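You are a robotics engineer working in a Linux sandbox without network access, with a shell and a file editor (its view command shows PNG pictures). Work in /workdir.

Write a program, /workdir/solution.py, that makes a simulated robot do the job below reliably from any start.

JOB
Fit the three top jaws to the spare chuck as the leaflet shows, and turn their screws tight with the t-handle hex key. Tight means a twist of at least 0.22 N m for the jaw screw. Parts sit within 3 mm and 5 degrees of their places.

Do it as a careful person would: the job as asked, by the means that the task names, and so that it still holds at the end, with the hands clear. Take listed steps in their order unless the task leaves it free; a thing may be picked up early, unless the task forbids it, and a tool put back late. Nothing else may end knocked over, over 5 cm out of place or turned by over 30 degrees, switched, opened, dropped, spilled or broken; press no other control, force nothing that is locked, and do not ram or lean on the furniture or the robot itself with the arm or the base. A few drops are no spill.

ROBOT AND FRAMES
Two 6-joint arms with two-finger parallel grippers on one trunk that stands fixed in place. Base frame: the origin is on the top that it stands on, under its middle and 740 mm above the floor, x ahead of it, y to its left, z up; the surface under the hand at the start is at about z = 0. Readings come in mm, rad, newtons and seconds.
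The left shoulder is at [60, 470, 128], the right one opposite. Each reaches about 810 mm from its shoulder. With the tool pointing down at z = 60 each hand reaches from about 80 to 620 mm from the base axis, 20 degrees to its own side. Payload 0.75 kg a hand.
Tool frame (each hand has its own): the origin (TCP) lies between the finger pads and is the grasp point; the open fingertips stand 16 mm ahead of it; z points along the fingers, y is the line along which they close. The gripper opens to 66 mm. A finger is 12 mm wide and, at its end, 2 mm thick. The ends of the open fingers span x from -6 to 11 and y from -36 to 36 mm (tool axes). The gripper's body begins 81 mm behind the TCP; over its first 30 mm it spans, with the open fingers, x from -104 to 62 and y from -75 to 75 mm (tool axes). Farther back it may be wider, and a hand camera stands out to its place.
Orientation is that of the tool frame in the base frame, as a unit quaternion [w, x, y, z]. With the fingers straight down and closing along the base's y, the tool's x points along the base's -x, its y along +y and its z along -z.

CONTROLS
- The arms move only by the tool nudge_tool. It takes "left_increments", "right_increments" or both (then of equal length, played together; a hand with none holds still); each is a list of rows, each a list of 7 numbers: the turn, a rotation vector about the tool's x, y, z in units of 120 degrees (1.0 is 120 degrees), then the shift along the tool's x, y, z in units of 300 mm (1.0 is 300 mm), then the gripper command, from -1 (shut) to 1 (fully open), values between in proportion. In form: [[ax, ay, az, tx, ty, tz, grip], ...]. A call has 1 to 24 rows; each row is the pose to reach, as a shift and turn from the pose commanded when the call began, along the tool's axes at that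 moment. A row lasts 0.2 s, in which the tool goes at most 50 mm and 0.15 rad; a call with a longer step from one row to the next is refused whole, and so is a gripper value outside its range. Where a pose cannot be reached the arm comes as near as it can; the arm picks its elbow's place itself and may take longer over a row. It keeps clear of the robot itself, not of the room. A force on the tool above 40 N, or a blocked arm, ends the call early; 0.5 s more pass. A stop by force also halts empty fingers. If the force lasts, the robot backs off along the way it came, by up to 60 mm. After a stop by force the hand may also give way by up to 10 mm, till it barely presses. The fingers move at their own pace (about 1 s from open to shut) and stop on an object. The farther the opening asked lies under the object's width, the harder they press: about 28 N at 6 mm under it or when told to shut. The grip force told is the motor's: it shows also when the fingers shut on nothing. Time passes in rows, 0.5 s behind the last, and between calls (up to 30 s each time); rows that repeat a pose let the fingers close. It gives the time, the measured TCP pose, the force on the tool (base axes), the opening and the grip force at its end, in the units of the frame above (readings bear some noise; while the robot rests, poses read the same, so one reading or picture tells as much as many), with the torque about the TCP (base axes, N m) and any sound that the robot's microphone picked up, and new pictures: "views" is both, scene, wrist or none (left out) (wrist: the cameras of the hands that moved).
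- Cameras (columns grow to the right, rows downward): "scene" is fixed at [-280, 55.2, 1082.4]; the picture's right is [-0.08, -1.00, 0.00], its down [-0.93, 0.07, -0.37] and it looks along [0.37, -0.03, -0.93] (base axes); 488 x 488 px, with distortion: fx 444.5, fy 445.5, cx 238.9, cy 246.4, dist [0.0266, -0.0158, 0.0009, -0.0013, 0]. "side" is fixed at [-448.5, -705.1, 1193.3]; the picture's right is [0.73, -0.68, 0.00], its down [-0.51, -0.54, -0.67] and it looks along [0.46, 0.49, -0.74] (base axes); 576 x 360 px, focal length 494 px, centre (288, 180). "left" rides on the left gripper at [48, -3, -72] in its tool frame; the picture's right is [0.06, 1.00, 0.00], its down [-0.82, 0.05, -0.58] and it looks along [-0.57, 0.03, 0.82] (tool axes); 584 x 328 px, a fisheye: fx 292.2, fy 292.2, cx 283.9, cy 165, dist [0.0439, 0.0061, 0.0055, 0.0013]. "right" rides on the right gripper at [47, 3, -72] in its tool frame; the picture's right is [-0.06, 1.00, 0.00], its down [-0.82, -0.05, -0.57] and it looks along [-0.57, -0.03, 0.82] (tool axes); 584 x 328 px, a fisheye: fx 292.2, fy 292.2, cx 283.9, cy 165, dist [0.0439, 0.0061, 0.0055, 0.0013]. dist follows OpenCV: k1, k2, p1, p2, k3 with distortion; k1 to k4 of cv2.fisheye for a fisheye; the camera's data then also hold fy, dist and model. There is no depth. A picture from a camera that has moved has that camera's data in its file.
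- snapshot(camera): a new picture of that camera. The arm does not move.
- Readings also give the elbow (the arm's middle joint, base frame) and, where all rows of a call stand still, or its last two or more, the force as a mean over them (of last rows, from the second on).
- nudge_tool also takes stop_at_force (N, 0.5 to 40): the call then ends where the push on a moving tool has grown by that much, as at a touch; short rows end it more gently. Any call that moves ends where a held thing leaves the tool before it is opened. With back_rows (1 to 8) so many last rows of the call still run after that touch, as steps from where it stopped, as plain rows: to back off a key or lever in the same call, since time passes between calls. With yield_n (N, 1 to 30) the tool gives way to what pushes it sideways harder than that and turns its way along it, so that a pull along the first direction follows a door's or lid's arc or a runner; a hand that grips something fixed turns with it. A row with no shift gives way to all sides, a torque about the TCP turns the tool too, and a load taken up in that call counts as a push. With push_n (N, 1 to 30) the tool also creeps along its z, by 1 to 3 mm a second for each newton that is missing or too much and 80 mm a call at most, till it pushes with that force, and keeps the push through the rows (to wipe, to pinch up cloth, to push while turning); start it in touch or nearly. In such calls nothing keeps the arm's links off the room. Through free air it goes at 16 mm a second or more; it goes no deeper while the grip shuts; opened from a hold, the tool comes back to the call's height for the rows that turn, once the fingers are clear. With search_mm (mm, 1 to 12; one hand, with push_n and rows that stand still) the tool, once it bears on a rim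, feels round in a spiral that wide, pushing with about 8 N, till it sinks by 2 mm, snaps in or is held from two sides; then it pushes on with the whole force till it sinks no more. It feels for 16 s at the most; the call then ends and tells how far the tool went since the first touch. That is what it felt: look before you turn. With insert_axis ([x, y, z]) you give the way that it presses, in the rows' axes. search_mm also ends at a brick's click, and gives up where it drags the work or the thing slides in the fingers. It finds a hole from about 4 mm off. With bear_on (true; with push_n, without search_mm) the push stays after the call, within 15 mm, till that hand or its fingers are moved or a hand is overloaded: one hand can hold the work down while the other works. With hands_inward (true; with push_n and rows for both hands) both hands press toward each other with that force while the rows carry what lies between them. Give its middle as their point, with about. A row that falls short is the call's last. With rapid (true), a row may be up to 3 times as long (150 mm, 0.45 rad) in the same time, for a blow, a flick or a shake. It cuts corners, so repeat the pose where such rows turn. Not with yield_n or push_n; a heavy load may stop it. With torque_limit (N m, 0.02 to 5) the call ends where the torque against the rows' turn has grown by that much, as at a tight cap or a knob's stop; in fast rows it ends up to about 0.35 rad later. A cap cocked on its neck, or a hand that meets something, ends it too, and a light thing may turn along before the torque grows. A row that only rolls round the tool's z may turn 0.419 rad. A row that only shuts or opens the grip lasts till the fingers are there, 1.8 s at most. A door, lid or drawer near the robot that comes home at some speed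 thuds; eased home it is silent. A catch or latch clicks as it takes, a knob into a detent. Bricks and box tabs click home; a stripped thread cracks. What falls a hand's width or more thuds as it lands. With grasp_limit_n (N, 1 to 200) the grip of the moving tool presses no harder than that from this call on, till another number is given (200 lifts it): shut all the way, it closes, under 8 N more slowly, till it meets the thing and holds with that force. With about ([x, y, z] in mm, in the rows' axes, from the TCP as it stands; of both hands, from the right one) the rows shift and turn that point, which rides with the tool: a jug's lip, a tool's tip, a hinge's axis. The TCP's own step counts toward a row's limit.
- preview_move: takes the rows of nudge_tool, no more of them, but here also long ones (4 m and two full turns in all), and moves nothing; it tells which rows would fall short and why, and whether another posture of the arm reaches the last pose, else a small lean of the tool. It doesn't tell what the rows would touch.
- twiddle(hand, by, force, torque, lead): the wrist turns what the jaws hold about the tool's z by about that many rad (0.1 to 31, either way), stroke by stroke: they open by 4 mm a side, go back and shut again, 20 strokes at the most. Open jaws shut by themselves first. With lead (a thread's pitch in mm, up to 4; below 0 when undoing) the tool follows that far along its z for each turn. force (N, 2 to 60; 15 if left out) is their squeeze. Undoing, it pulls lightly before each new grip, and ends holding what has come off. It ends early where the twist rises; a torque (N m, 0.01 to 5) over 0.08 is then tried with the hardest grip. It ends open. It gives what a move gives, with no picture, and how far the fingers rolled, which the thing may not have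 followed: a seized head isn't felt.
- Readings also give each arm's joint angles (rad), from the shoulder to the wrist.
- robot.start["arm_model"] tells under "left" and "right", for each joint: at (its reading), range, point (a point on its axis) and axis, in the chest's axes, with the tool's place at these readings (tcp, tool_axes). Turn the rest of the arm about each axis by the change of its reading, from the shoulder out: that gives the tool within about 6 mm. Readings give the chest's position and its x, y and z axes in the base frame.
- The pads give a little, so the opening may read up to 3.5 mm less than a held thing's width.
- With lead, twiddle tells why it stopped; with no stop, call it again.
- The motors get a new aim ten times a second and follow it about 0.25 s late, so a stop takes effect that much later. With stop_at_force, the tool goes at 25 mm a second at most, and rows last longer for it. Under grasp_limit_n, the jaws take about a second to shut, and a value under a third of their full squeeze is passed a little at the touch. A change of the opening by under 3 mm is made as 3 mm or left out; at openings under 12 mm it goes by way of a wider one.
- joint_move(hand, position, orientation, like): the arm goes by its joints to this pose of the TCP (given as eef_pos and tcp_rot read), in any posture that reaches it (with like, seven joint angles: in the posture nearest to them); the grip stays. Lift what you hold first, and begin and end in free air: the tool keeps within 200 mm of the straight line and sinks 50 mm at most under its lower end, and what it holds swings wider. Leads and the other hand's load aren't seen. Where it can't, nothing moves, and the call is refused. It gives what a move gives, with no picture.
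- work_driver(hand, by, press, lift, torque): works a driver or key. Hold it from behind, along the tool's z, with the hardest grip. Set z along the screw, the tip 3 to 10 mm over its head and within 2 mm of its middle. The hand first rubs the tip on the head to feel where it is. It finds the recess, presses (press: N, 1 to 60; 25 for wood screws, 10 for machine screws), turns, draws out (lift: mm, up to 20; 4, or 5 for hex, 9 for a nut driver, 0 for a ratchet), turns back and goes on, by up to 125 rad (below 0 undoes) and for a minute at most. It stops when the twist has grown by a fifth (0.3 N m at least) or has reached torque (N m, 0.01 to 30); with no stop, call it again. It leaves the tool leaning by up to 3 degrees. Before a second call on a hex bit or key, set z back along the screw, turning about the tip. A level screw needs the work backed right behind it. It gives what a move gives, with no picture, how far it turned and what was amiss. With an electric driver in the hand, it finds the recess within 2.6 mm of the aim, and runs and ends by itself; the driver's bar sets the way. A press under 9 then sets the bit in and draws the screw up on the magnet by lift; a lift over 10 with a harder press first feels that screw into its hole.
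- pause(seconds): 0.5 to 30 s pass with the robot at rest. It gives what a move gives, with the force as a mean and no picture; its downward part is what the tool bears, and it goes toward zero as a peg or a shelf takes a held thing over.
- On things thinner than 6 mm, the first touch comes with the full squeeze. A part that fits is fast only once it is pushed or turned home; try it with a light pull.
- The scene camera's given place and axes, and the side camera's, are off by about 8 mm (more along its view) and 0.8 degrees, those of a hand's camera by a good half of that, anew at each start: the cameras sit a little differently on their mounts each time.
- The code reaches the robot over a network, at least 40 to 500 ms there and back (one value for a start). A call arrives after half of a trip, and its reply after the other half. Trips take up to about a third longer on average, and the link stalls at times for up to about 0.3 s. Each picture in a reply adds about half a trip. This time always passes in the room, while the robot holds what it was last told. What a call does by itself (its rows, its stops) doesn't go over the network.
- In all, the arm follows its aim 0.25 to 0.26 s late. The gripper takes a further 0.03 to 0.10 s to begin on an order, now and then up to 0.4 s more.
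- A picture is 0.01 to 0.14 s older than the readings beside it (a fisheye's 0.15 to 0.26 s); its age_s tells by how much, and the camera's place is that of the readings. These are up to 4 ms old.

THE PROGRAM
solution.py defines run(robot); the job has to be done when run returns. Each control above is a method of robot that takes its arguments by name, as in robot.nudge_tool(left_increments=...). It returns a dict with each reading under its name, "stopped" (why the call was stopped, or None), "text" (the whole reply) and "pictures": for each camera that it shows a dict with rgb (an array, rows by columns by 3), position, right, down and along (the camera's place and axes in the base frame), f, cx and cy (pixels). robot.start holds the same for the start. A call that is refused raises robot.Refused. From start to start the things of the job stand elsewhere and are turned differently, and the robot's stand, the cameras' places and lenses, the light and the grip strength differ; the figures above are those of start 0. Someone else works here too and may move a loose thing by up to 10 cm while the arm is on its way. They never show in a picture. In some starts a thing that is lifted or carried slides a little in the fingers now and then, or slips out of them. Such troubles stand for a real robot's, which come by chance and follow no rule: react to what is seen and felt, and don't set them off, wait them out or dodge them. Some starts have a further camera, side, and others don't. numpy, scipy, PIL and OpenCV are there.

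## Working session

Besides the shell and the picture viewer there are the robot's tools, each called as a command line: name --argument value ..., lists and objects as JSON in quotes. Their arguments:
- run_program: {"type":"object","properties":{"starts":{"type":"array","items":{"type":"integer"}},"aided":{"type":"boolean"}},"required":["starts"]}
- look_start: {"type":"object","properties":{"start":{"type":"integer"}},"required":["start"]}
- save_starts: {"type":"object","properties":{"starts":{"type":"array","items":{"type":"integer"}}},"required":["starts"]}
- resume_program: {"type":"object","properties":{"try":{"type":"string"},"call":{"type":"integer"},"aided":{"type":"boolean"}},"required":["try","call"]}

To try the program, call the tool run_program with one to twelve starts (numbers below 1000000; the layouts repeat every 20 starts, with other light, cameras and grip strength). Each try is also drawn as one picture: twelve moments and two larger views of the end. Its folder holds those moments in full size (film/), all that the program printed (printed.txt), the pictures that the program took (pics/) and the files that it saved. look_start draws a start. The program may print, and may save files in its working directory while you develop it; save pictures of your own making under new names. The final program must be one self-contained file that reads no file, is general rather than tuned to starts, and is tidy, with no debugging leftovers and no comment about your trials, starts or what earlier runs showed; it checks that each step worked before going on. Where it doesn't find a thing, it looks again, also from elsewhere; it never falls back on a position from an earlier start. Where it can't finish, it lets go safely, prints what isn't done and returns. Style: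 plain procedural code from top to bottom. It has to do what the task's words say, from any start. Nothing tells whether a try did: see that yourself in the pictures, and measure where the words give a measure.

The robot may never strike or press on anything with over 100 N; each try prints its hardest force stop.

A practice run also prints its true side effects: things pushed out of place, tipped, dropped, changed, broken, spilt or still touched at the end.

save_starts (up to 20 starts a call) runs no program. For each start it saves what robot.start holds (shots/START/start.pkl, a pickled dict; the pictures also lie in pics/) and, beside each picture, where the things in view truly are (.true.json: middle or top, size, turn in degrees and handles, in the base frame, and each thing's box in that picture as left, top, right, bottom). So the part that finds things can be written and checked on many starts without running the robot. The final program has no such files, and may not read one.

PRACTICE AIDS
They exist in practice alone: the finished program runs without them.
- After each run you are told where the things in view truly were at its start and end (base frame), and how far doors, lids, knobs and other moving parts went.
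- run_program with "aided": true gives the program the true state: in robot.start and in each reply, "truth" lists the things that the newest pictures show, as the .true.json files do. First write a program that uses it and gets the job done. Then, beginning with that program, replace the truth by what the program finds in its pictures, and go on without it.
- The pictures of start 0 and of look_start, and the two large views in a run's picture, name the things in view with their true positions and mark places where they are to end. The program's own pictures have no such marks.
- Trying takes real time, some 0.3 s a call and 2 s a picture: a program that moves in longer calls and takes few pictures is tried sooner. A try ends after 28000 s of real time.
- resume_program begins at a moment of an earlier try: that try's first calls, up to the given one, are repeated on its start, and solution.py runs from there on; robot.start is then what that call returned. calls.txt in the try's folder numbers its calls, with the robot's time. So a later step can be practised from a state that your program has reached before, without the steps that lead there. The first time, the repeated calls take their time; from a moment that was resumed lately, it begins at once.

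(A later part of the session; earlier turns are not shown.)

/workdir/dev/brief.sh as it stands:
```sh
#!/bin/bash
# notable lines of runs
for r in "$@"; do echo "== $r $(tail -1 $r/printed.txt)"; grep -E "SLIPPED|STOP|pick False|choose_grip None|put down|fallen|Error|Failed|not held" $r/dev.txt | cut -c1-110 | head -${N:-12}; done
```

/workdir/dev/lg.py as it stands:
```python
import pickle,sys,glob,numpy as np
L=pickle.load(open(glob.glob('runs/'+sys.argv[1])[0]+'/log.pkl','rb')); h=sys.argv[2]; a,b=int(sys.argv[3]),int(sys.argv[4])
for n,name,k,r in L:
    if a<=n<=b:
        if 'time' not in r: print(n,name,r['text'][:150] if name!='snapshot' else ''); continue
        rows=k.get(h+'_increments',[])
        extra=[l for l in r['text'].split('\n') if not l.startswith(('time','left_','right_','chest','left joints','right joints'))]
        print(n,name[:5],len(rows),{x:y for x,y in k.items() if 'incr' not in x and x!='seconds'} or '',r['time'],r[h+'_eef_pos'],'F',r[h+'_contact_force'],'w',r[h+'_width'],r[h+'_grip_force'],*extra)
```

```bash
cd /workdir && dev/brief.sh runs/035_start50; grep -E "  close" runs/035_start50/dev.txt | cut -c1-80
```

```text
== runs/035_start50 calls 1125 time 1539 cpu 39
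[725 928s]   STOP nudge_tool stopped in row 8 (right hand): the torque grew by the amount asked; the commanded
[841 1108s]   STOP nudge_tool stopped in row 4 (right hand): the torque grew by the amount asked; the commande
[994 1352s]   STOP nudge_tool stopped in row 8 (left hand): the torque grew by the amount asked; the commanded
[1033 1404s]   STOP nudge_tool stopped in row 9 (left hand): the torque grew by the amount asked; the commande
[98 128s]   close (0.2,0.0,0.4 yaw 0.1 lean 0.0)
[156 217s]   close (0.9,0.9,0.5 yaw -1.7 lean 0.0)
[212 289s]   close (0.1,0.1,0.5 yaw 0.3 lean 0.0)
[273 367s]   close (-0.2,0.2,0.3 yaw 0.1 lean 0.0)
[322 421s]   close (0.4,-0.2,0.6 yaw 0.1 lean 0.0)
[371 471s]   close (0.3,0.2,0.3 yaw -0.1 lean 0.0)
[465 566s]   close (0.0,-0.4,-0.5 yaw -0.0 lean 0.0)
[513 616s]   close (0.5,-0.1,0.2 yaw -0.0 lean 0.0)
[560 665s]   close (0.5,0.0,0.5 yaw 0.0 lean 0.0)
```

```bash
cd /workdir && sed -i 's/grep -E "SLIPPED|STOP|/grep -v "torque grew" $r\/dev.txt | grep -E "SLIPPED|STOP|/; s/not held" $r\/dev.txt/not held"/' dev/brief.sh && cat dev/brief.sh
```

```text
#!/bin/bash
# notable lines of runs
for r in "$@"; do echo "== $r $(tail -1 $r/printed.txt)"; grep -v "torque grew" $r/dev.txt | grep -E "SLIPPED|STOP|pick False|choose_grip None|put down|fallen|Error|Failed|not held" | cut -c1-110 | head -${N:-12}; done
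```

run_program --starts '[49,53,55,56,14,62,64,67,68,72,77,79]'

```text
start 49: the program ran to its end; ended at 1669 s after 1165 calls; force stops 0; side effects: none; picture: runs/036_start49/film.png
truly, at the start (base frame, mm): t-nut middle [21.0, 179.0, 9.0], turned -20.0 degrees; top jaw middle [159.0, 120.0, 20.0], turned 35.0 degrees; t-nut middle [6.0, 247.0, 9.0], turned 11.0 degrees; top jaw middle [169.0, 227.0, 20.0], turned 29.0 degrees; t-nut middle [7.0, 314.0, 9.0], turned -4.0 degrees; top jaw middle [157.0, 342.0, 20.0], turned 14.0 degrees; jaw screw middle [50.0, -195.0, 21.0], turned -90.0 degrees; jaw screw middle [50.0, -240.0, 21.0], turned -90.0 degrees; jaw screw middle [50.0, -285.0, 21.0], turned -90.0 degrees; t-handle hex key middle [180.0, -250.0, 57.0], turned -90.0 degrees; leaflet middle [399.0, 44.0, 133.0], turned -99.0 degrees
truly, at the end (base frame, mm): t-nut middle [195.0, -60.0, 72.0], turned -61.0 degrees; top jaw middle [187.0, 46.0, 98.0], turned 59.0 degrees; t-nut middle [91.0, 0.0, 72.0], turned 180.0 degrees; top jaw middle [106.0, 0.0, 98.0], turned -180.0 degrees; t-nut middle [195.0, 59.0, 72.0], turned 60.0 degrees; top jaw middle [187.0, -46.0, 98.0], turned -61.0 degrees; jaw screw middle [195.0, -60.0, 91.0], turned -21.0 degrees; jaw screw middle [91.0, 0.0, 91.0], turned 14.0 degrees; jaw screw middle [195.0, 59.0, 91.0], turned 24.0 degrees; t-handle hex key middle [179.0, -250.0, 57.0], turned -90.0 degrees; leaflet middle [399.0, 44.0, 133.0], turned -99.0 degrees
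All three jaws are fitted and tight, and the key is back in its holder.
calls 1165 time 1669 cpu 46

start 53: the program ran to its end; ended at 508 s after 587 calls; force stops 0; side effects: none; picture: runs/036_start53/film.png
truly, at the start (base frame, mm): t-nut middle [11.0, 183.0, 9.0], turned -21.0 degrees; top jaw middle [221.0, 127.0, 20.0], turned 9.0 degrees; t-nut middle [34.0, 263.0, 9.0], turned 20.0 degrees; top jaw middle [141.0, 221.0, 20.0], turned -35.0 degrees; t-nut middle [73.0, 338.0, 9.0], turned -9.0 degrees; top jaw middle [152.0, 335.0, 20.0], turned -34.0 degrees; jaw screw middle [50.0, -195.0, 21.0], turned -90.0 degrees; jaw screw middle [50.0, -240.0, 21.0], turned -90.0 degrees; jaw screw middle [50.0, -285.0, 21.0], turned -90.0 degrees; t-handle hex key middle [180.0, -250.0, 57.0], turned -90.0 degrees; leaflet middle [447.0, -61.0, 133.0], turned -91.0 degrees
truly, at the end (base frame, mm): t-nut middle [91.0, 0.0, 72.0], turned 179.0 degrees; top jaw middle [221.0, 127.0, 20.0], turned 9.0 degrees; t-nut middle [195.0, -60.0, 72.0], turned -60.0 degrees; top jaw middle [141.0, 221.0, 20.0], turned -35.0 degrees; t-nut middle [67.0, 336.0, 9.0], turned -32.0 degrees; top jaw middle [195.0, 292.0, 20.0], turned -180.0 degrees; jaw screw middle [50.0, -195.0, 21.0], turned -90.0 degrees; jaw screw middle [50.0, -240.0, 21.0], turned -90.0 degrees; jaw screw middle [50.0, -285.0, 21.0], turned -90.0 degrees; t-handle hex key middle [180.0, -250.0, 57.0], turned -90.0 degrees; leaflet middle [447.0, -61.0, 133.0], turned -91.0 degrees
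Stopped: a nut could not be fitted.
T-nuts not in their slots: 1
jaws not set: 3
screws not put in: 3
screws not tight: 3
calls 587 time 508 cpu 32

start 55: the program ran to its end; ended at 1093 s after 1163 calls; force stops 0; side effects: t nut on the floor; picture: runs/036_start55/film.png
truly, at the start (base frame, mm): t-nut middle [5.0, 179.0, 9.0], turned -26.0 degrees; top jaw middle [126.0, 142.0, 20.0], turned -1.0 degrees; t-nut middle [57.0, 140.0, 9.0], turned 2.0 degrees; top jaw middle [212.0, 164.0, 20.0], turned 8.0 degrees; t-nut middle [31.0, 259.0, 9.0], turned 40.0 degrees; top jaw middle [196.0, 265.0, 20.0], turned -39.0 degrees; jaw screw middle [50.0, -195.0, 21.0], turned -90.0 degrees; jaw screw middle [50.0, -240.0, 21.0], turned -90.0 degrees; jaw screw middle [50.0, -285.0, 21.0], turned -90.0 degrees; leaflet middle [425.0, 104.0, 133.0], turned -75.0 degrees; t-handle hex key middle [180.0, -250.0, 57.0], turned -90.0 degrees
truly, at the end (base frame, mm): t-nut middle [91.0, 0.0, 72.0], turned -179.0 degrees; top jaw middle [126.0, 142.0, 20.0], turned -1.0 degrees; t-nut middle [-255.0, -173.0, -732.0], turned -62.0 degrees; top jaw middle [212.0, 164.0, 20.0], turned 8.0 degrees; t-nut middle [194.0, -60.0, 72.0], turned -60.0 degrees; top jaw middle [196.0, 265.0, 20.0], turned -39.0 degrees; jaw screw middle [50.0, -195.0, 21.0], turned -90.0 degrees; jaw screw middle [50.0, -240.0, 21.0], turned -90.0 degrees; jaw screw middle [50.0, -285.0, 21.0], turned -90.0 degrees; t-handle hex key middle [180.0, -250.0, 57.0], turned -90.0 degrees; leaflet middle [425.0, 104.0, 133.0], turned -75.0 degrees
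Stopped: a nut could not be fitted.
T-nuts not in their slots: 2
jaws not set: 3
screws not put in: 3
screws not tight: 3
The left hand could not be cleared: the left hand finds no way clear of the work
calls 1163 time 1049 cpu 87

start 56: the program ran to its end; ended at 1615 s after 1061 calls; force stops 0; side effects: none; picture: runs/036_start56/film.png
truly, at the start (base frame, mm): t-nut middle [47.0, 206.0, 9.0], turned -8.0 degrees; top jaw middle [113.0, 139.0, 20.0], turned -25.0 degrees; t-nut middle [36.0, 263.0, 9.0], turned 29.0 degrees; top jaw middle [157.0, 223.0, 20.0], turned 19.0 degrees; t-nut middle [138.0, 327.0, 9.0], turned -5.0 degrees; top jaw middle [208.0, 336.0, 20.0], turned 27.0 degrees; jaw screw middle [50.0, -195.0, 21.0], turned -90.0 degrees; jaw screw middle [50.0, -240.0, 21.0], turned -90.0 degrees; jaw screw middle [50.0, -285.0, 21.0], turned -90.0 degrees; t-handle hex key middle [180.0, -250.0, 57.0], turned -90.0 degrees
truly, at the end (base frame, mm): t-nut middle [91.0, 0.0, 72.0], turned 178.0 degrees; top jaw middle [186.0, 47.0, 98.0], turned 59.0 degrees; t-nut middle [195.0, -60.0, 72.0], turned -62.0 degrees; top jaw middle [187.0, -47.0, 98.0], turned -60.0 degrees; t-nut middle [195.0, 60.0, 72.0], turned -121.0 degrees; top jaw middle [106.0, 0.0, 98.0], turned 179.0 degrees; jaw screw middle [195.0, 60.0, 91.0], turned -23.0 degrees; jaw screw middle [91.0, 0.0, 91.0], turned 5.0 degrees; jaw screw middle [195.0, -60.0, 91.0], turned -19.0 degrees; t-handle hex key middle [181.0, -250.0, 57.0], turned -90.0 degrees; leaflet middle [424.0, -30.0, 133.0], turned -103.0 degrees
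All three jaws are fitted and tight, and the key is back in its holder.
calls 1061 time 1615 cpu 41

start 14: the program ran to its end; ended at 2502 s after 1524 calls; force stops 0; side effects: none; picture: runs/036_start14/film.png
truly, at the start (base frame, mm): t-nut middle [0.0, 116.0, 9.0], turned 17.0 degrees; top jaw middle [296.0, 223.0, 20.0], turned -19.0 degrees; t-nut middle [-4.0, 181.0, 9.0], turned -18.0 degrees; top jaw middle [271.0, 322.0, 20.0], turned -27.0 degrees; t-nut middle [10.0, 258.0, 9.0], turned 8.0 degrees; top jaw middle [130.0, 335.0, 20.0], turned 8.0 degrees; jaw screw middle [50.0, -145.0, 21.0], turned -90.0 degrees; jaw screw middle [50.0, -190.0, 21.0], turned -90.0 degrees; jaw screw middle [50.0, -235.0, 21.0], turned -90.0 degrees; t-handle hex key middle [180.0, -200.0, 57.0], turned -90.0 degrees; leaflet middle [387.0, -59.0, 133.0], turned -106.0 degrees
truly, at the end (base frame, mm): t-nut middle [195.0, 109.0, 72.0], turned -120.0 degrees; top jaw middle [187.0, 4.0, 98.0], turned -60.0 degrees; t-nut middle [195.0, -10.0, 72.0], turned -61.0 degrees; top jaw middle [107.0, 50.0, 98.0], turned 179.0 degrees; t-nut middle [91.0, 50.0, 73.0], turned -2.0 degrees; top jaw middle [187.0, 96.0, 98.0], turned 58.0 degrees; jaw screw middle [91.0, 50.0, 91.0], turned -99.0 degrees; jaw screw middle [195.0, 109.0, 91.0], turned -8.0 degrees; jaw screw middle [195.0, -10.0, 91.0], turned -23.0 degrees; t-handle hex key middle [180.0, -198.0, 57.0], turned -91.0 degrees; leaflet middle [387.0, -59.0, 133.0], turned -106.0 degrees
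All three jaws are fitted and tight, and the key is back in its holder.
calls 1524 time 2501 cpu 72

start 62: the program ran to its end; ended at 1149 s after 733 calls; force stops 0; side effects: none; picture: runs/036_start62/film.png
truly, at the start (base frame, mm): t-nut middle [-1.0, 161.0, 9.0], turned -19.0 degrees; top jaw middle [284.0, 209.0, 20.0], turned 35.0 degrees; t-nut middle [60.0, 316.0, 9.0], turned 5.0 degrees; top jaw middle [217.0, 333.0, 20.0], turned 31.0 degrees; t-nut middle [56.0, 275.0, 9.0], turned 28.0 degrees; top jaw middle [207.0, 467.0, 20.0], turned 1.0 degrees; jaw screw middle [50.0, -95.0, 21.0], turned -90.0 degrees; jaw screw middle [50.0, -140.0, 21.0], turned -90.0 degrees; jaw screw middle [50.0, -185.0, 21.0], turned -90.0 degrees; t-handle hex key middle [180.0, -150.0, 57.0], turned -90.0 degrees
truly, at the end (base frame, mm): t-nut middle [91.0, 100.0, 72.0], turned -180.0 degrees; top jaw middle [284.0, 209.0, 20.0], turned 35.0 degrees; t-nut middle [55.0, 265.0, 9.0], turned 150.0 degrees; top jaw middle [217.0, 333.0, 20.0], turned 31.0 degrees; t-nut middle [195.0, 40.0, 72.0], turned -60.0 degrees; top jaw middle [207.0, 467.0, 20.0], turned 1.0 degrees; jaw screw middle [50.0, -95.0, 21.0], turned -90.0 degrees; jaw screw middle [50.0, -140.0, 21.0], turned -90.0 degrees; jaw screw middle [50.0, -185.0, 21.0], turned -90.0 degrees; t-handle hex key middle [180.0, -150.0, 57.0], turned -90.0 degrees; leaflet middle [465.0, 13.0, 133.0], turned -100.0 degrees
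Stopped: a nut could not be fitted.
T-nuts not in their slots: 1
jaws not set: 3
screws not put in: 3
screws not tight: 3
calls 733 time 1148 cpu 38

start 64: the program ran to its end; ended at 1676 s after 1233 calls; force stops 0; side effects: none; picture: runs/036_start64/film.png
truly, at the start (base frame, mm): t-nut middle [127.0, 248.0, 9.0], turned -18.0 degrees; top jaw middle [243.0, 125.0, 20.0], turned -21.0 degrees; t-nut middle [11.0, 133.0, 9.0], turned -11.0 degrees; top jaw middle [208.0, 254.0, 20.0], turned -4.0 degrees; t-nut middle [13.0, 191.0, 9.0], turned -14.0 degrees; top jaw middle [211.0, 198.0, 20.0], turned 13.0 degrees; jaw screw middle [50.0, -195.0, 21.0], turned -90.0 degrees; jaw screw middle [50.0, -240.0, 21.0], turned -90.0 degrees; jaw screw middle [50.0, -285.0, 21.0], turned -90.0 degrees; leaflet middle [441.0, -109.0, 133.0], turned -95.0 degrees; t-handle hex key middle [180.0, -250.0, 57.0], turned -90.0 degrees
truly, at the end (base frame, mm): t-nut middle [91.0, 0.0, 72.0], turned 179.0 degrees; top jaw middle [187.0, 47.0, 98.0], turned 59.0 degrees; t-nut middle [195.0, 60.0, 72.0], turned 60.0 degrees; top jaw middle [106.0, 0.0, 98.0], turned 179.0 degrees; t-nut middle [195.0, -60.0, 73.0], turned -62.0 degrees; top jaw middle [187.0, -46.0, 98.0], turned -60.0 degrees; jaw screw middle [195.0, 60.0, 91.0], turned 23.0 degrees; jaw screw middle [91.0, 0.0, 91.0], turned 6.0 degrees; jaw screw middle [195.0, -60.0, 91.0], turned -108.0 degrees; t-handle hex key middle [180.0, -250.0, 57.0], turned -90.0 degrees; leaflet middle [441.0, -109.0, 133.0], turned -95.0 degrees
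All three jaws are fitted and tight, and the key is back in its holder.
calls 1233 time 1676 cpu 43

start 67: the program ran to its end; ended at 1471 s after 1102 calls; force stops 0; side effects: none; picture: runs/036_start67/film.png
truly, at the start (base frame, mm): t-nut middle [52.0, 157.0, 9.0], turned -2.0 degrees; top jaw middle [286.0, 191.0, 20.0], turned -22.0 degrees; t-nut middle [176.0, 180.0, 9.0], turned 21.0 degrees; top jaw middle [269.0, 258.0, 20.0], turned -15.0 degrees; t-nut middle [79.0, 340.0, 9.0], turned -22.0 degrees; top jaw middle [131.0, 262.0, 20.0], turned 32.0 degrees; jaw screw middle [50.0, -195.0, 21.0], turned -90.0 degrees; jaw screw middle [50.0, -240.0, 21.0], turned -90.0 degrees; jaw screw middle [50.0, -285.0, 21.0], turned -90.0 degrees; leaflet middle [456.0, -94.0, 133.0], turned -90.0 degrees; t-handle hex key middle [180.0, -250.0, 57.0], turned -90.0 degrees
truly, at the end (base frame, mm): top jaw middle [187.0, 47.0, 98.0], turned 60.0 degrees; t-nut middle [195.0, -60.0, 72.0], turned 118.0 degrees; top jaw middle [187.0, -46.0, 98.0], turned -61.0 degrees; t-nut middle [195.0, 61.0, 73.0], turned -122.0 degrees; top jaw middle [106.0, 0.0, 98.0], turned 180.0 degrees; jaw screw middle [195.0, 61.0, 91.0], turned -96.0 degrees; jaw screw middle [195.0, -60.0, 91.0], turned -26.0 degrees; jaw screw middle [91.0, 0.0, 91.0], turned -13.0 degrees; t-handle hex key middle [180.0, -250.0, 57.0], turned -90.0 degrees; leaflet middle [456.0, -94.0, 133.0], turned -90.0 degrees
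All three jaws are fitted and tight, and the key is back in its holder.
calls 1102 time 1470 cpu 40

start 68: the program ran to its end; ended at 2029 s after 1390 calls; force stops 0; side effects: none; picture: runs/036_start68/film.png
truly, at the start (base frame, mm): t-nut middle [15.0, 172.0, 9.0], turned 12.0 degrees; top jaw middle [185.0, 137.0, 20.0], turned 33.0 degrees; t-nut middle [4.0, 232.0, 9.0], turned -18.0 degrees; top jaw middle [177.0, 238.0, 20.0], turned -30.0 degrees; t-nut middle [55.0, 306.0, 9.0], turned -3.0 degrees; top jaw middle [248.0, 365.0, 20.0], turned -26.0 degrees; jaw screw middle [50.0, -195.0, 21.0], turned -90.0 degrees; jaw screw middle [50.0, -240.0, 21.0], turned -90.0 degrees; jaw screw middle [50.0, -285.0, 21.0], turned -90.0 degrees; t-handle hex key middle [180.0, -250.0, 57.0], turned -90.0 degrees
truly, at the end (base frame, mm): t-nut middle [90.0, 0.0, 72.0], turned -2.0 degrees; top jaw middle [187.0, 46.0, 98.0], turned 59.0 degrees; t-nut middle [195.0, 60.0, 72.0], turned 58.0 degrees; top jaw middle [187.0, -47.0, 98.0], turned -60.0 degrees; t-nut middle [195.0, -60.0, 72.0], turned -61.0 degrees; top jaw middle [106.0, 0.0, 98.0], turned 179.0 degrees; jaw screw middle [90.0, 0.0, 91.0], turned -11.0 degrees; jaw screw middle [195.0, -60.0, 91.0], turned -14.0 degrees; jaw screw middle [195.0, 60.0, 91.0], turned 23.0 degrees; t-handle hex key middle [181.0, -250.0, 57.0], turned -90.0 degrees; leaflet middle [411.0, 35.0, 133.0], turned -82.0 degrees
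All three jaws are fitted and tight, and the key is back in its holder.
calls 1390 time 2029 cpu 60

start 72: the program ran to its end; ended at 1916 s after 1274 calls; force stops 0; side effects: none; picture: runs/036_start72/film.png
truly, at the start (base frame, mm): t-nut middle [14.0, 138.0, 9.0], turned 16.0 degrees; top jaw middle [260.0, 124.0, 20.0], turned 4.0 degrees; t-nut middle [140.0, 209.0, 9.0], turned -13.0 degrees; top jaw middle [133.0, 147.0, 20.0], turned 5.0 degrees; t-nut middle [98.0, 344.0, 9.0], turned -1.0 degrees; top jaw middle [224.0, 278.0, 20.0], turned -44.0 degrees; jaw screw middle [50.0, -195.0, 21.0], turned -90.0 degrees; jaw screw middle [50.0, -240.0, 21.0], turned -90.0 degrees; jaw screw middle [50.0, -285.0, 21.0], turned -90.0 degrees; leaflet middle [463.0, 102.0, 133.0], turned -79.0 degrees; t-handle hex key middle [180.0, -250.0, 57.0], turned -90.0 degrees
truly, at the end (base frame, mm): t-nut middle [91.0, 0.0, 73.0], turned 178.0 degrees; top jaw middle [187.0, 47.0, 98.0], turned 60.0 degrees; t-nut middle [194.0, -60.0, 72.0], turned -61.0 degrees; top jaw middle [186.0, -47.0, 98.0], turned -61.0 degrees; t-nut middle [195.0, 60.0, 72.0], turned 58.0 degrees; top jaw middle [106.0, -1.0, 98.0], turned 179.0 degrees; jaw screw middle [195.0, 60.0, 91.0], turned -20.0 degrees; jaw screw middle [194.0, -60.0, 91.0], turned -20.0 degrees; jaw screw middle [91.0, 0.0, 91.0], turned -105.0 degrees; t-handle hex key middle [181.0, -251.0, 57.0], turned -91.0 degrees; leaflet middle [463.0, 102.0, 133.0], turned -79.0 degrees
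All three jaws are fitted and tight, and the key is back in its holder.
calls 1274 time 1916 cpu 51

start 77: the program ran to its end; ended at 1658 s after 1084 calls; force stops 0; side effects: none; picture: runs/036_start77/film.png
truly, at the start (base frame, mm): t-nut middle [140.0, 154.0, 9.0], turned -33.0 degrees; top jaw middle [257.0, 171.0, 20.0], turned 5.0 degrees; t-nut middle [62.0, 185.0, 9.0], turned 28.0 degrees; top jaw middle [259.0, 245.0, 20.0], turned -30.0 degrees; t-nut middle [118.0, 355.0, 9.0], turned 30.0 degrees; top jaw middle [175.0, 238.0, 20.0], turned -3.0 degrees; jaw screw middle [50.0, -195.0, 21.0], turned -90.0 degrees; jaw screw middle [50.0, -240.0, 21.0], turned -90.0 degrees; jaw screw middle [50.0, -285.0, 21.0], turned -90.0 degrees; leaflet middle [420.0, -114.0, 133.0], turned -77.0 degrees; t-handle hex key middle [180.0, -250.0, 57.0], turned -90.0 degrees
truly, at the end (base frame, mm): t-nut middle [195.0, -61.0, 72.0], turned -62.0 degrees; top jaw middle [186.0, 47.0, 98.0], turned 59.0 degrees; t-nut middle [90.0, 0.0, 72.0], turned 178.0 degrees; top jaw middle [187.0, -46.0, 98.0], turned -60.0 degrees; t-nut middle [195.0, 60.0, 73.0], turned -122.0 degrees; top jaw middle [106.0, 0.0, 98.0], turned 180.0 degrees; jaw screw middle [195.0, 60.0, 91.0], turned -92.0 degrees; jaw screw middle [195.0, -61.0, 91.0], turned -22.0 degrees; jaw screw middle [90.0, 0.0, 91.0], turned -13.0 degrees; t-handle hex key middle [181.0, -250.0, 57.0], turned -91.0 degrees; leaflet middle [420.0, -114.0, 133.0], turned -77.0 degrees
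All three jaws are fitted and tight, and the key is back in its holder.
calls 1084 time 1658 cpu 41

start 79: the program ran to its end; ended at 1508 s after 1056 calls; force stops 0; side effects: none; picture: runs/036_start79/film.png
truly, at the start (base frame, mm): t-nut middle [101.0, 220.0, 9.0], turned 13.0 degrees; top jaw middle [127.0, 158.0, 20.0], turned -7.0 degrees; t-nut middle [16.0, 191.0, 9.0], turned -16.0 degrees; top jaw middle [303.0, 116.0, 20.0], turned 11.0 degrees; t-nut middle [3.0, 286.0, 9.0], turned 19.0 degrees; top jaw middle [146.0, 291.0, 20.0], turned -21.0 degrees; jaw screw middle [50.0, -195.0, 21.0], turned -90.0 degrees; jaw screw middle [50.0, -240.0, 21.0], turned -90.0 degrees; jaw screw middle [50.0, -285.0, 21.0], turned -90.0 degrees; t-handle hex key middle [180.0, -250.0, 57.0], turned -90.0 degrees
truly, at the end (base frame, mm): t-nut middle [195.0, 60.0, 72.0], turned 58.0 degrees; top jaw middle [187.0, -46.0, 98.0], turned -61.0 degrees; t-nut middle [195.0, -61.0, 72.0], turned -62.0 degrees; top jaw middle [187.0, 47.0, 98.0], turned 60.0 degrees; t-nut middle [90.0, 0.0, 72.0], turned 178.0 degrees; top jaw middle [106.0, 0.0, 98.0], turned 180.0 degrees; jaw screw middle [195.0, -61.0, 91.0], turned -24.0 degrees; jaw screw middle [90.0, 0.0, 91.0], turned -20.0 degrees; jaw screw middle [195.0, 60.0, 91.0], turned 22.0 degrees; t-handle hex key middle [180.0, -250.0, 57.0], turned -90.0 degrees; leaflet middle [480.0, -27.0, 133.0], turned -86.0 degrees
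All three jaws are fitted and tight, and the key is back in its holder.
calls 1056 time 1508 cpu 40
```

```bash
cd /workdir && N=14 dev/brief.sh runs/036_start*
```

```text
== runs/036_start14 calls 1524 time 2501 cpu 72
[238 397s]   STOP nudge_tool stopped in row 6 (left hand): the held thing left the tool; the commanded pose is
[238 397s] SLIPPED (-8.9,115.2,98.5 yaw 18.1 lean 159.7)
[252 419s]    fallen? nut 0.62 (85.2,36.4,79.9 yaw 175.8 lean 102.7)
[259 432s]    fallen? nut 0.67 (-26.2,150.1,17.2 yaw -133.1 lean 180.0)
[266 432s] choose_grip None
[292 479s] put down (167.0,234.2,10.1 yaw -59.3 lean 104.0) 38 104.03699179121993
[301 497s]    fallen? nut 0.67 (165.9,232.7,9.3 yaw -59.6 lean 102.7)
[301 497s]    fallen? nut 0.6 (157.2,227.9,16.8 yaw -60.5 lean 180.0)
[308 497s] choose_grip None
[334 546s] put down (153.3,230.0,6.6 yaw 89.7 lean 52.9) -38 52.852578224423034
[343 564s]    fallen? nut 0.72 (168.8,226.6,8.8 yaw 89.2 lean 102.7)
[350 564s] choose_grip None
[373 603s]   STOP nudge_tool stopped in row 6 (left hand): the held thing left the tool; the commanded pose is
[373 603s] SLIPPED (187.4,228.4,89.4 yaw 179.4 lean 154.8)
== runs/036_start49 calls 1165 time 1669 cpu 46
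[292 397s] choose_grip None
[315 436s] put down (159.9,230.0,0.1 yaw -59.9 lean 0.3) -24 0.3238256798228189
[377 496s] choose_grip None
[401 540s] put down (160.0,230.0,0.1 yaw 179.9 lean 0.2) -24 0.15798813831248304
== runs/036_start53 calls 587 time 508 cpu 32
[199 296s] choose_grip None
[220 327s]   STOP nudge_tool stopped in row 6 (left hand): the held thing left the tool; the commanded pose is
[220 327s] SLIPPED (79.4,328.7,88.9 yaw 80.7 lean 155.0)
[234 335s] choose_grip None
[248 335s] choose_grip None
[271 375s] put down (200.3,289.9,0.3 yaw -179.8 lean 0.6) 0 0.5531341748079346
[295 390s] choose_grip None
[313 390s] choose_grip None
[334 406s] choose_grip None
[352 406s] choose_grip None
[373 420s] choose_grip None
[391 420s] choose_grip None
[412 434s] choose_grip None
[430 434s] choose_grip None
== runs/036_start55 calls 1163 time 1049 cpu 87
[208 256s] put down (259.8,410.2,0.3 yaw 58.6 lean 2.0) 26 1.9764049029626536
[217 270s]    fallen? nut 0.57 (261.9,410.8,-1.2 yaw 59.3 lean 0.0)
[223 278s]    fallen? nut 0.6 (261.3,410.5,-1.4 yaw -119.6 lean 0.0)
[327 420s] pick False
[499 666s]    fallen? nut 0.58 (202.9,-83.3,28.7 yaw -59.9 lean 180.0)
[499 666s]    fallen? nut 0.55 (197.5,-89.8,14.9 yaw 28.9 lean 90.0)
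[499 666s]    fallen? nut 0.58 (202.9,-83.3,28.7 yaw -59.9 lean 180.0)
[554 744s] put down (60.1,250.0,0.3 yaw -0.1 lean 0.9) 34 0.8849481243063266
[673 915s]    fallen? nut 0.58 (41.8,10.8,10.3 yaw 89.1 lean 102.7)
[679 923s]    fallen? nut 0.68 (199.7,-132.7,7.8 yaw 118.6 lean 102.7)
[759 1040s]   STOP nudge_tool stopped in row 24 (left hand): the arm was blocked; the commanded pose is now th
[760 1040s] put down (60.1,250.1,0.2 yaw -0.2 lean 0.8) 8 0.7686086409861271
[763 1049s]   STOP nudge_tool stopped in row 24 (left hand): the arm was blocked; the commanded pose is now th
[831 1049s] choose_grip None
== runs/036_start56 calls 1061 time 1615 cpu 41
== runs/036_start62 calls 733 time 1148 cpu 38
[184 295s] choose_grip None
[207 337s] put down (159.8,250.2,0.5 yaw 150.5 lean 1.6) -12 1.572371381195163
[306 502s] put down (63.3,270.0,6.0 yaw -0.3 lean 23.4) 38 23.40342762531408
[389 643s] put down (63.4,269.9,6.1 yaw 0.2 lean 23.7) 38 23.652916942858738
[477 790s]   STOP nudge_tool stopped in row 5 (left hand): the held thing left the tool; the commanded pose is
[477 790s] SLIPPED (55.6,269.4,137.2 yaw 0.1 lean 142.3)
[484 800s]    fallen? nut 0.7 (94.6,298.0,9.8 yaw 114.1 lean 102.7)
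[491 800s] choose_grip None
[521 839s] put down (133.3,270.0,6.6 yaw 90.0 lean 52.6) -38 52.58277807521118
[530 856s]    fallen? nut 0.68 (148.4,268.7,10.1 yaw 89.6 lean 102.7)
[530 856s]    fallen? nut 0.66 (158.5,268.5,17.4 yaw -90.1 lean 180.0)
[537 856s] choose_grip None
[562 896s] put down (133.3,270.0,6.6 yaw 90.0 lean 52.7) -38 52.676930781286494
[571 914s]    fallen? nut 0.66 (149.5,269.0,9.8 yaw 89.5 lean 102.7)
== runs/036_start64 calls 1233 time 1676 cpu 43
[242 326s]   STOP nudge_tool stopped in row 5 (left hand): the held thing left the tool; the commanded pose is
[242 326s] SLIPPED (12.3,137.9,39.0 yaw 170.7 lean 146.8)
== runs/036_start67 calls 1102 time 1470 cpu 40
== runs/036_start68 calls 1390 time 2029 cpu 60
[104 151s]   STOP nudge_tool stopped in row 9 (left hand): the held thing left the tool; the commanded pose is
[104 151s] SLIPPED (9.5,234.4,136.4 yaw 162.6 lean 147.2)
[111 161s]    fallen? nut 0.89 (2.1,183.1,9.2 yaw -148.9 lean 102.7)
[190 241s] choose_grip None
[212 280s] put down (79.8,289.8,0.4 yaw -150.4 lean 1.5) 0 1.503999444856626
[283 375s] choose_grip None
[308 417s]   STOP nudge_tool stopped in row 12 (left hand): the held thing left the tool; the commanded pose i
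[308 417s] SLIPPED (-6.8,199.7,174.2 yaw -59.6 lean 142.4)
[315 429s]    fallen? nut 0.73 (91.8,200.8,8.6 yaw 151.8 lean 102.7)
[315 429s]    fallen? nut 0.62 (87.8,7.0,69.1 yaw 169.6 lean 0.0)
[315 429s]    fallen? nut 0.71 (86.8,9.5,88.8 yaw -4.1 lean 180.0)
[322 429s] choose_grip None
[344 463s] put down (73.3,230.0,6.6 yaw 90.2 lean 52.6) -38 52.627094241406546
[353 480s]    fallen? nut 0.72 (86.3,228.4,9.5 yaw 90.2 lean 102.7)
== runs/036_start72 calls 1274 time 1916 cpu 51
[217 322s] choose_grip None
[225 336s] pick False
== runs/036_start77 calls 1084 time 1658 cpu 41
[209 307s] choose_grip None
[231 345s] put down (239.9,370.0,0.3 yaw 30.2 lean 1.0) -26 1.0164296118233362
== runs/036_start79 calls 1056 time 1508 cpu 40
```

```bash
cd /workdir && for s in 14 53 55 62 64 68; do echo "== $s"; grep -E "SLIPPED|\] pick|checkpoint (nut|jaw2|screw2)" runs/036_start$s/dev.txt | sed 's/checkpoint //; s/yaw//; s/lean//' | cut -c1-75 | tr '\n' ' ' | sed "s/[][()']//g"; echo; done
```

```text
== 14
130 222s pick 11.2, -4.3,-0.2,26.6  0.3  147.6 155 273s nut0 186 314s pick 11.2, -3.4,-0.2,28.0  -0.0  148.0 212 367s nut1 236 394s pick 11.2, -8.2,-0.1,23.4  0.7  160.8 238 397s SLIPPED -8.9,115.2,98.5  18.1  159.7 286 464s pick 29.1, -0.1,9.0,3.3  -89.7  38.0 328 530s pick 29.4, 0.0,11.7,6.5  73.4  89.1 370 598s pick 29.4, -0.2,9.5,15.5  90.1  102.1 373 603s SLIPPED 187.4,228.4,89.4  179.4  154.8 407 649s pick 29.4, -0.0,10.1,4.7  38.7  89.3 447 719s pick 29.4, -0.1,9.4,13.6  91.0  102.1 488 783s pick 11.2, -3.9,-0.2,27.1  0.2  147.8 520 847s nut2 547 878s pick 29.7, 0.0,-0.1,23.2  -180.0  170.1 606 959s pick 29.7, -0.4,-0.0,23.4  179.9  169.7 670 1034s pick 62.7, 0.0,-5.3,28.0  90.0  168.5 712 1091s pick 29.7, 1.9,-0.1,24.4  179.9  169.5 735 1125s jaw2 778 1172s pick 15.4, -1.5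,0.0,38.1  0.1  169.4 829 1240s pick 15.4, -0.6,0.0,38.2  -0.2  169.4 873 1298s pick 15.4, 2.8,0.1,39.2  -0.3  148.7 894 1329s screw2 
== 53
91 130s pick 11.3, -5.6,-0.0,26.0  -0.1  147.1 135 211s nut0 166 248s pick 11.3, -5.6,-0.0,26.7  0.3  147.7 192 296s nut1 217 321s pick 29.3, -0.1,7.4,16.3  -90.4  154.9 220 327s SLIPPED 79.4,328.7,88.9  80.7  155.0 266 363s pick 29.9, 1.7,-0.0,29.7  179.8  179.4 
== 55
104 133s pick 11.3, -4.5,0.1,25.1  -0.3  147.1 258 312s pick 11.3, -3.4,0.0,25.7  -0.1  148.7 312 402s nut0 327 420s pick False 370 476s pick 11.3, -4.0,0.1,25.4  -0.3  147.3 528 698s pick 11.3, -4.3,0.0,25.2  0.3  146.9 702 945s pick 11.3, -3.7,0.2,32.7  -0.2  147.5 
== 62
97 161s pick 11.2, -3.9,0.0,25.5  0.3  148.2 124 214s nut0 151 246s pick 11.2, -3.4,0.0,25.5  -0.2  142.4 177 295s nut1 201 319s pick 29.2, 0.1,-6.0,16.9  89.2  167.4 241 380s pick 11.2, -5.1,0.1,25.1  0.3  147.3 340 546s pick 11.2, -4.6,-0.1,25.4  0.4  148.4 422 685s pick 11.2, -4.7,0.0,25.5  0.4  148.3 477 790s SLIPPED 55.6,269.4,137.2  0.1  142.3 516 828s pick 29.2, 0.0,10.4,5.4  84.4  89.4 557 884s pick 29.2, 0.0,11.0,5.2  95.4  89.3 603 951s pick 29.2, -0.0,10.1,5.0  69.8  89.7 644 1011s pick 29.2, -0.0,10.3,12.3  -55.9  89.7 682 1065s pick 29.2, 0.0,9.8,6.2  70.4  89.4 687 1076s SLIPPED 131.1,268.7,85.6  -0.4  142.2 719 1114s pick 29.2, -0.3,7.7,16.6  90.6  115.5 
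== 64
95 122s pick 11.2, -4.2,0.0,25.1  0.1  148.3 147 203s nut0 180 240s pick 11.2, -5.7,0.0,25.2  -0.0  148.2 214 296s nut1 242 326s SLIPPED 12.3,137.9,39.0  170.7  146.8 273 358s pick 11.2, -5.1,0.0,25.1  0.3  147.9 301 405s nut2 329 427s pick 29.9, -0.6,-0.1,22.8  -179.7  169.7 398 503s pick 29.9, -0.8,-0.1,22.9  -179.8  169.7 449 551s pick 29.6, -0.2,-0.1,22.8  -180.0  179.7 469 575s jaw2 511 611s pick 15.3, -4.0,0.0,36.9  -0.2  178.3 561 666s pick 15.3, -3.9,-0.1,37.8  0.0  177.8 606 711s pick 15.3, 0.6,0.1,41.4  -0.6  158.5 644 759s screw2 
== 68
101 148s pick 11.3, -3.4,-0.1,27.6  -0.1  147.5 104 151s SLIPPED 9.5,234.4,136.4  162.6  147.2 148 192s pick 11.3, -4.6,0.0,24.6  -0.1  147.2 174 241s nut0 207 268s pick 29.4, 0.3,3.1,19.2  -89.6  178.5 247 324s pick 11.3, -4.8,-0.0,25.4  0.2  148.0 276 375s nut1 305 411s pick 29.4, -0.1,8.6,16.0  90.1  115.4 308 417s SLIPPED -6.8,199.7,174.2  -59.6  142.4 339 453s pick 29.4, 0.2,10.3,5.6  101.1  89.4 380 508s pick 29.4, 0.0,11.6,8.6  -92.1  102.1 421 568s pick 11.3, -5.2,-0.0,25.8  0.4  147.1 447 615s nut2 475 642s pick 29.7, -0.1,-0.1,23.2  -179.8  169.8 524 704s pick 29.7, 0.0,-0.1,22.8  179.8  170.0 593 784s pick 29.7, -4.4,0.1,23.3  -0.5  160.0 630 829s jaw2 672 866s pick 15.4, -3.5,-0.1,37.2  0.0  178.3 722 922s pick 15.4, -4.7,0.0,36.2  0.1  178.5 769 975s pick 14.9, 0.4,-0.1,37.4  0.2  158.3 789 1002s screw2 
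```

```bash
cd /workdir && grep -v -E "  close|choose_grip None" runs/036_start55/dev.txt | sed -n '6,75p' | cut -c1-150
```

```text
[114 153s] corner [24.3  0.6 29.7] (-5.1,0.2,26.5 yaw -0.2 lean 152.2) (153.4,-3.2,78.9 yaw 178.7 lean 0.3)
[118 158s] corner [-6.  -2.7  8.1] (-4.8,0.3,26.9 yaw -0.1 lean 153.9) (153.7,-3.5,79.7 yaw 178.7 lean 0.4)
[125 165s]   settled [-1.7 -4.8  9.9]
[126 167s]   touch [-1.1 -3.4  9.9]
[127 170s]   drawn [-0.3  3.   9.1]
[130 173s] corner [-5.8  1.4 22.3] (-4.6,0.3,27.2 yaw 0.1 lean 153.9) (153.7,-3.5,79.7 yaw 178.7 lean 0.4)
[137 180s]   settled [-5.9  0.1 25.6]
[138 181s]   touch [-5.9  0.  25.7]
[139 182s]   drawn [-6.   0.  25.7]
[142 184s] corner [-6.  -0.1 25.6] (-4.5,0.3,27.3 yaw 0.3 lean 153.9) (153.7,-3.5,79.7 yaw 178.7 lean 0.4)
[149 192s]   settled [-6.  -0.2 25.7]
[150 193s]   touch [-6.  -0.2 25.7]
[151 194s]   drawn [-6.  -0.2 25.7]
[154 196s] corner [-6.  -0.2 25.9] (-4.5,0.4,27.3 yaw 0.4 lean 153.9) (153.7,-3.5,79.7 yaw 178.7 lean 0.4)
[161 203s]   settled [-6.  -0.3 25.9]
[162 204s]   touch [-6.  -0.3 25.9]
[163 205s]   drawn [-6.  -0.3 25.9]
[166 207s] corner [-6.  -0.2 26.2] (-4.7,0.3,27.1 yaw 0.5 lean 153.9) (153.7,-3.5,79.7 yaw 178.7 lean 0.4)
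[173 214s]   settled [-6.  -0.3 26.2]
[174 215s]   touch [-6.  -0.3 26.2]
[175 216s]   drawn [-6.  -0.3 26.2]
[178 218s] corner [-5.9 -0.3 26.2] (-4.7,0.3,27.2 yaw 0.5 lean 153.8) (153.7,-3.5,79.7 yaw 178.7 lean 0.4)
[185 226s]   settled [-5.9 -0.3 26.3]
[186 226s]   touch [-5.9 -0.3 26.3]
[187 228s]   drawn [-5.9 -0.3 26.3]
[190 229s] corner [-6.  -0.3 26.3] (-4.7,0.4,27.1 yaw 0.4 lean 153.9) (153.7,-3.5,79.7 yaw 178.7 lean 0.4)
[197 236s]   settled [-6.  -0.3 26.3]
[198 237s]   touch [-6.  -0.3 26.3]
[199 238s]   drawn [-6.  -0.3 26.3]
[208 256s] put down (259.8,410.2,0.3 yaw 58.6 lean 2.0) 26 1.9764049029626536
[217 270s]    fallen? nut 0.57 (261.9,410.8,-1.2 yaw 59.3 lean 0.0)
[223 278s]    fallen? nut 0.6 (261.3,410.5,-1.4 yaw -119.6 lean 0.0)
[230 290s] survey {'nut': [(262, 410, -1, 0), (54, 139, 0, 0), (32, 259, -1, 0)], 'jaw': [(196, 263, -1, 0), (124, 140, 0, 0), (210, 162, 0, 0)]}
[241 290s] choose_grip ('(262.2,410.2,-0.7 yaw 60.5 lean 0.0)', 33, 60, 11.5)
[258 312s] pick [(11.3, '(-3.4,0.0,25.7 yaw -0.1 lean 148.7)')]
[266 329s] corner [25.9  0.1 31.9] (-4.4,-0.0,26.4 yaw -0.4 lean 149.3) (153.3,-3.3,78.7 yaw 178.6 lean 0.3)
[270 334s] corner [-8.8 -2.3  1.8] (-2.5,0.3,27.8 yaw -0.1 lean 150.8) (153.7,-3.2,79.9 yaw 178.7 lean 0.4)
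[272 337s]   settled [-4.  -1.9  3.9]
[273 338s]   touch [ 1.1 -2.8  5.4]
[274 341s]   drawn [ 1.5 -2.3  1.8]
[277 344s] corner [-5.9 -2.7  2.5] (-2.8,0.6,27.7 yaw 0.1 lean 150.6) (153.8,-3.2,80.1 yaw 178.7 lean 0.6)
[279 346s]   settled [-3.6 -2.9  4.6]
[280 348s]   touch [ 1.3 -2.4  5. ]
[281 351s]   drawn [ 1.2 -2.4  2.5]
[284 354s] corner [-6.2 -2.9  2.7] (-2.6,0.6,27.9 yaw 0.3 lean 150.7) (154.0,-3.2,80.2 yaw 178.7 lean 0.7)
[285 355s]   settled [-4.7 -2.   4.9]
[286 357s]   touch [ 1.  -2.6  4.7]
[287 360s]   drawn [ 1.3 -2.7  2.6]
[290 363s] corner [-4.2 -2.6  3.4] (-2.8,0.5,27.8 yaw 0.3 lean 150.6) (153.7,-3.2,80.1 yaw 178.7 lean 0.8)
[292 365s]   settled [-3.9 -2.3  3.7]
[293 367s]   touch [ 1.3 -2.8  5. ]
[294 370s]   drawn [ 1.8 -2.5  2.2]
[297 373s] corner [-5.4 -2.8  2.3] (-2.6,0.5,28.0 yaw 0.4 lean 150.7) (153.7,-3.2,80.3 yaw 178.8 lean 0.8)
[299 375s]   settled [-3.8 -2.2  4.6]
[300 377s]   touch [ 1.  -2.5  4.4]
[301 380s]   drawn [ 1.5 -0.1 -0.2]
[302 383s]   in [ 2.6 -0.2 -0.1]
[303 388s]   home [13.8 -0.3 -0.1]
[308 398s] pushed [30.5 -0.9  1.8]
[311 400s] see_nut 0.56 [28.9 -0.2 -0.3] [64.7 56.  33.1]
[312 402s] checkpoint nut0
[319 402s] choose_grip ('(31.7,258.6,-1.3 yaw -141.8 lean 0.0)', 33, -142, 11.5)
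[327 420s] pick False
[346 449s] survey {'nut': [(-24, 298, -1, 0), (54, 138, -1, 0)], 'jaw': [(124, 140, 3, 0), (196, 261, 0, 0), (209, 160, 0, 0)]}
[353 449s] choose_grip ('(-24.1,298.0,-1.0 yaw -136.0 lean 0.0)', 33, -136, 11.5)
[370 476s] pick [(11.3, '(-4.0,0.1,25.4 yaw -0.3 lean 147.3)')]
[377 488s] corner [25.7 -1.  31.5] (-2.8,0.1,26.1 yaw -0.2 lean 145.1) (153.9,-3.7,78.6 yaw -61.4 lean 0.3)
[381 493s] corner [-6.9 -3.1  4.5] (-2.4,0.1,26.2 yaw 0.2 lean 145.1) (153.6,-3.6,79.5 yaw -61.4 lean 0.5)
[386 498s]   settled [-1.9 -2.7  4.8]
[387 499s]   touch [ 1.8 -2.6  4.3]
```

```bash
cd /workdir && grep -v -E "  close|choose_grip None|settled|touch" runs/036_start55/dev.txt | awk '{n=substr($1,2)+0; if(n>=377 && n<=765) print}' | cut -c1-135; python3 dev/lg.py 036_start55 left 100 765 | grep -v preview | grep -i "out of reach" | awk '{printf "%s ", $1}'; python3 dev/lg.py 036_start55 left 126 127 | cut -c1-400
```

```text
[377 488s] corner [25.7 -1.  31.5] (-2.8,0.1,26.1 yaw -0.2 lean 145.1) (153.9,-3.7,78.6 yaw -61.4 lean 0.3)
[381 493s] corner [-6.9 -3.1  4.5] (-2.4,0.1,26.2 yaw 0.2 lean 145.1) (153.6,-3.6,79.5 yaw -61.4 lean 0.5)
[388 502s]   drawn [1.7 0.1 0.9]
[389 505s]   in [ 6.5 -0.2  1. ]
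[390 509s]   home [13.5  0.1  0.5]
[397 521s] pushed [31.  -1.7  1.7]
[400 524s] see_nut 0.42 [29.3 -0.2  0.4] [61.  53.4 31.5]
[499 666s]    fallen? nut 0.58 (202.9,-83.3,28.7 yaw -59.9 lean 180.0)
[499 666s]    fallen? nut 0.55 (197.5,-89.8,14.9 yaw 28.9 lean 90.0)
[499 666s]    fallen? nut 0.58 (202.9,-83.3,28.7 yaw -59.9 lean 180.0)
[505 677s] survey {'nut': [(54, 139, 0, 0)], 'jaw': [(196, 261, 2, 0), (123, 140, 1, 0), (210, 161, 0, 0)]}
[512 677s] choose_grip ('(54.2,139.2,-0.2 yaw -179.3 lean 0.0)', 33, -179, 11.5)
[528 698s] pick [(11.3, '(-4.3,0.0,25.2 yaw 0.3 lean 146.9)')]
[534 708s] corner [26.2 -0.3 33.2] (-4.0,-0.0,25.2 yaw 0.4 lean 145.1) (153.6,-3.7,78.6 yaw -61.3 lean 0.3)
[538 713s] corner [-6.1 -2.3  3.9] (-3.7,0.1,25.3 yaw -0.1 lean 145.1) (153.4,-3.6,79.3 yaw -61.3 lean 0.3)
[544 722s]   drawn [-0.1  2.2 -1.4]
[545 725s]   in [0.6 1.3 0.1]
[546 728s]   home [ 9.5  0.1 11.6]
[554 744s] put down (60.1,250.0,0.3 yaw -0.1 lean 0.9) 34 0.8849481243063266
[673 915s]    fallen? nut 0.58 (41.8,10.8,10.3 yaw 89.1 lean 102.7)
[679 923s]    fallen? nut 0.68 (199.7,-132.7,7.8 yaw 118.6 lean 102.7)
[679 923s] survey {'nut': [(48, 247, -1, 0), (200, -133, 8, 103)], 'jaw': [(124, 140, 1, 0), (210, 160, 0, 0), (196, 262, 1, 0)]}
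[686 923s] choose_grip ('(47.9,247.0,-0.5 yaw -179.6 lean 0.0)', 33, -180, 11.5)
[702 945s] pick [(11.3, '(-3.7,0.2,32.7 yaw -0.2 lean 147.5)')]
[708 956s] corner [26.1 -2.4 33.5] (-3.1,-0.0,32.8 yaw 0.7 lean 145.0) (153.9,-3.6,78.3 yaw -61.3 lean 0.1)
[712 960s] corner [-6.5 -2.3  4.3] (-3.9,0.0,32.7 yaw 0.4 lean 146.0) (153.8,-3.6,78.8 yaw -61.3 lean 0.1)
[716 967s]   drawn [ 2.4  3.1 -3. ]
[719 970s] corner [-5.5  3.5 -5.5] (-6.3,0.1,32.0 yaw -0.0 lean 151.2) (153.7,-3.3,79.0 yaw -61.4 lean 0.2)
[725 980s]   drawn [ 3.4  4.3 -3. ]
[728 983s] corner [-7.   5.4 -3. ] (-7.6,0.1,32.3 yaw -0.2 lean 158.5) (154.3,-3.7,78.2 yaw -61.3 lean 0.3)
[732 991s]   drawn [ 3.   2.6 -5.3]
[735 994s] corner [-7.1  3.9 -6.6] (-8.0,0.1,33.0 yaw -0.2 lean 163.3) (154.3,-3.7,78.2 yaw -61.3 lean 0.3)
[740 1002s]   drawn [ 2.3  4.1 -0.8]
[743 1005s] corner [-8.4  5.7 -2.5] (-9.5,0.1,33.4 yaw 0.1 lean 171.3) (154.3,-3.7,78.2 yaw -61.3 lean 0.3)
[752 1024s]   drawn [ 17.1   2.2 -23.4]
[759 1040s]   STOP nudge_tool stopped in row 24 (left hand): the arm was blocked; the commanded pose is now the measured one
[760 1040s] put down (60.1,250.1,0.2 yaw -0.2 lean 0.8) 8 0.7686086409861271
[763 1049s]   STOP nudge_tool stopped in row 24 (left hand): the arm was blocked; the commanded pose is now the measured one
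116 120 121 122 123 124 125 131 132 133 134 135 136 137 138 139 140 143 144 145 146 147 148 149 150 151 152 155 156 157 158 159 160 161 162 163 164 167 168 169 170 171 172 173 174 175 176 179 180 181 182 183 184 185 186 187 188 191 192 193 194 195 196 197 198 199 200 760 761 126 nudge 7  166.8 [55.7, 4.6, 97.4] F [1.1, 0.3, -1.2] w 11.3 29.4
127 nudge 14  170.2 [56.3, 11.6, 96.5] F [1.6, -6.9, -0.1] w 11.3 28.9
```

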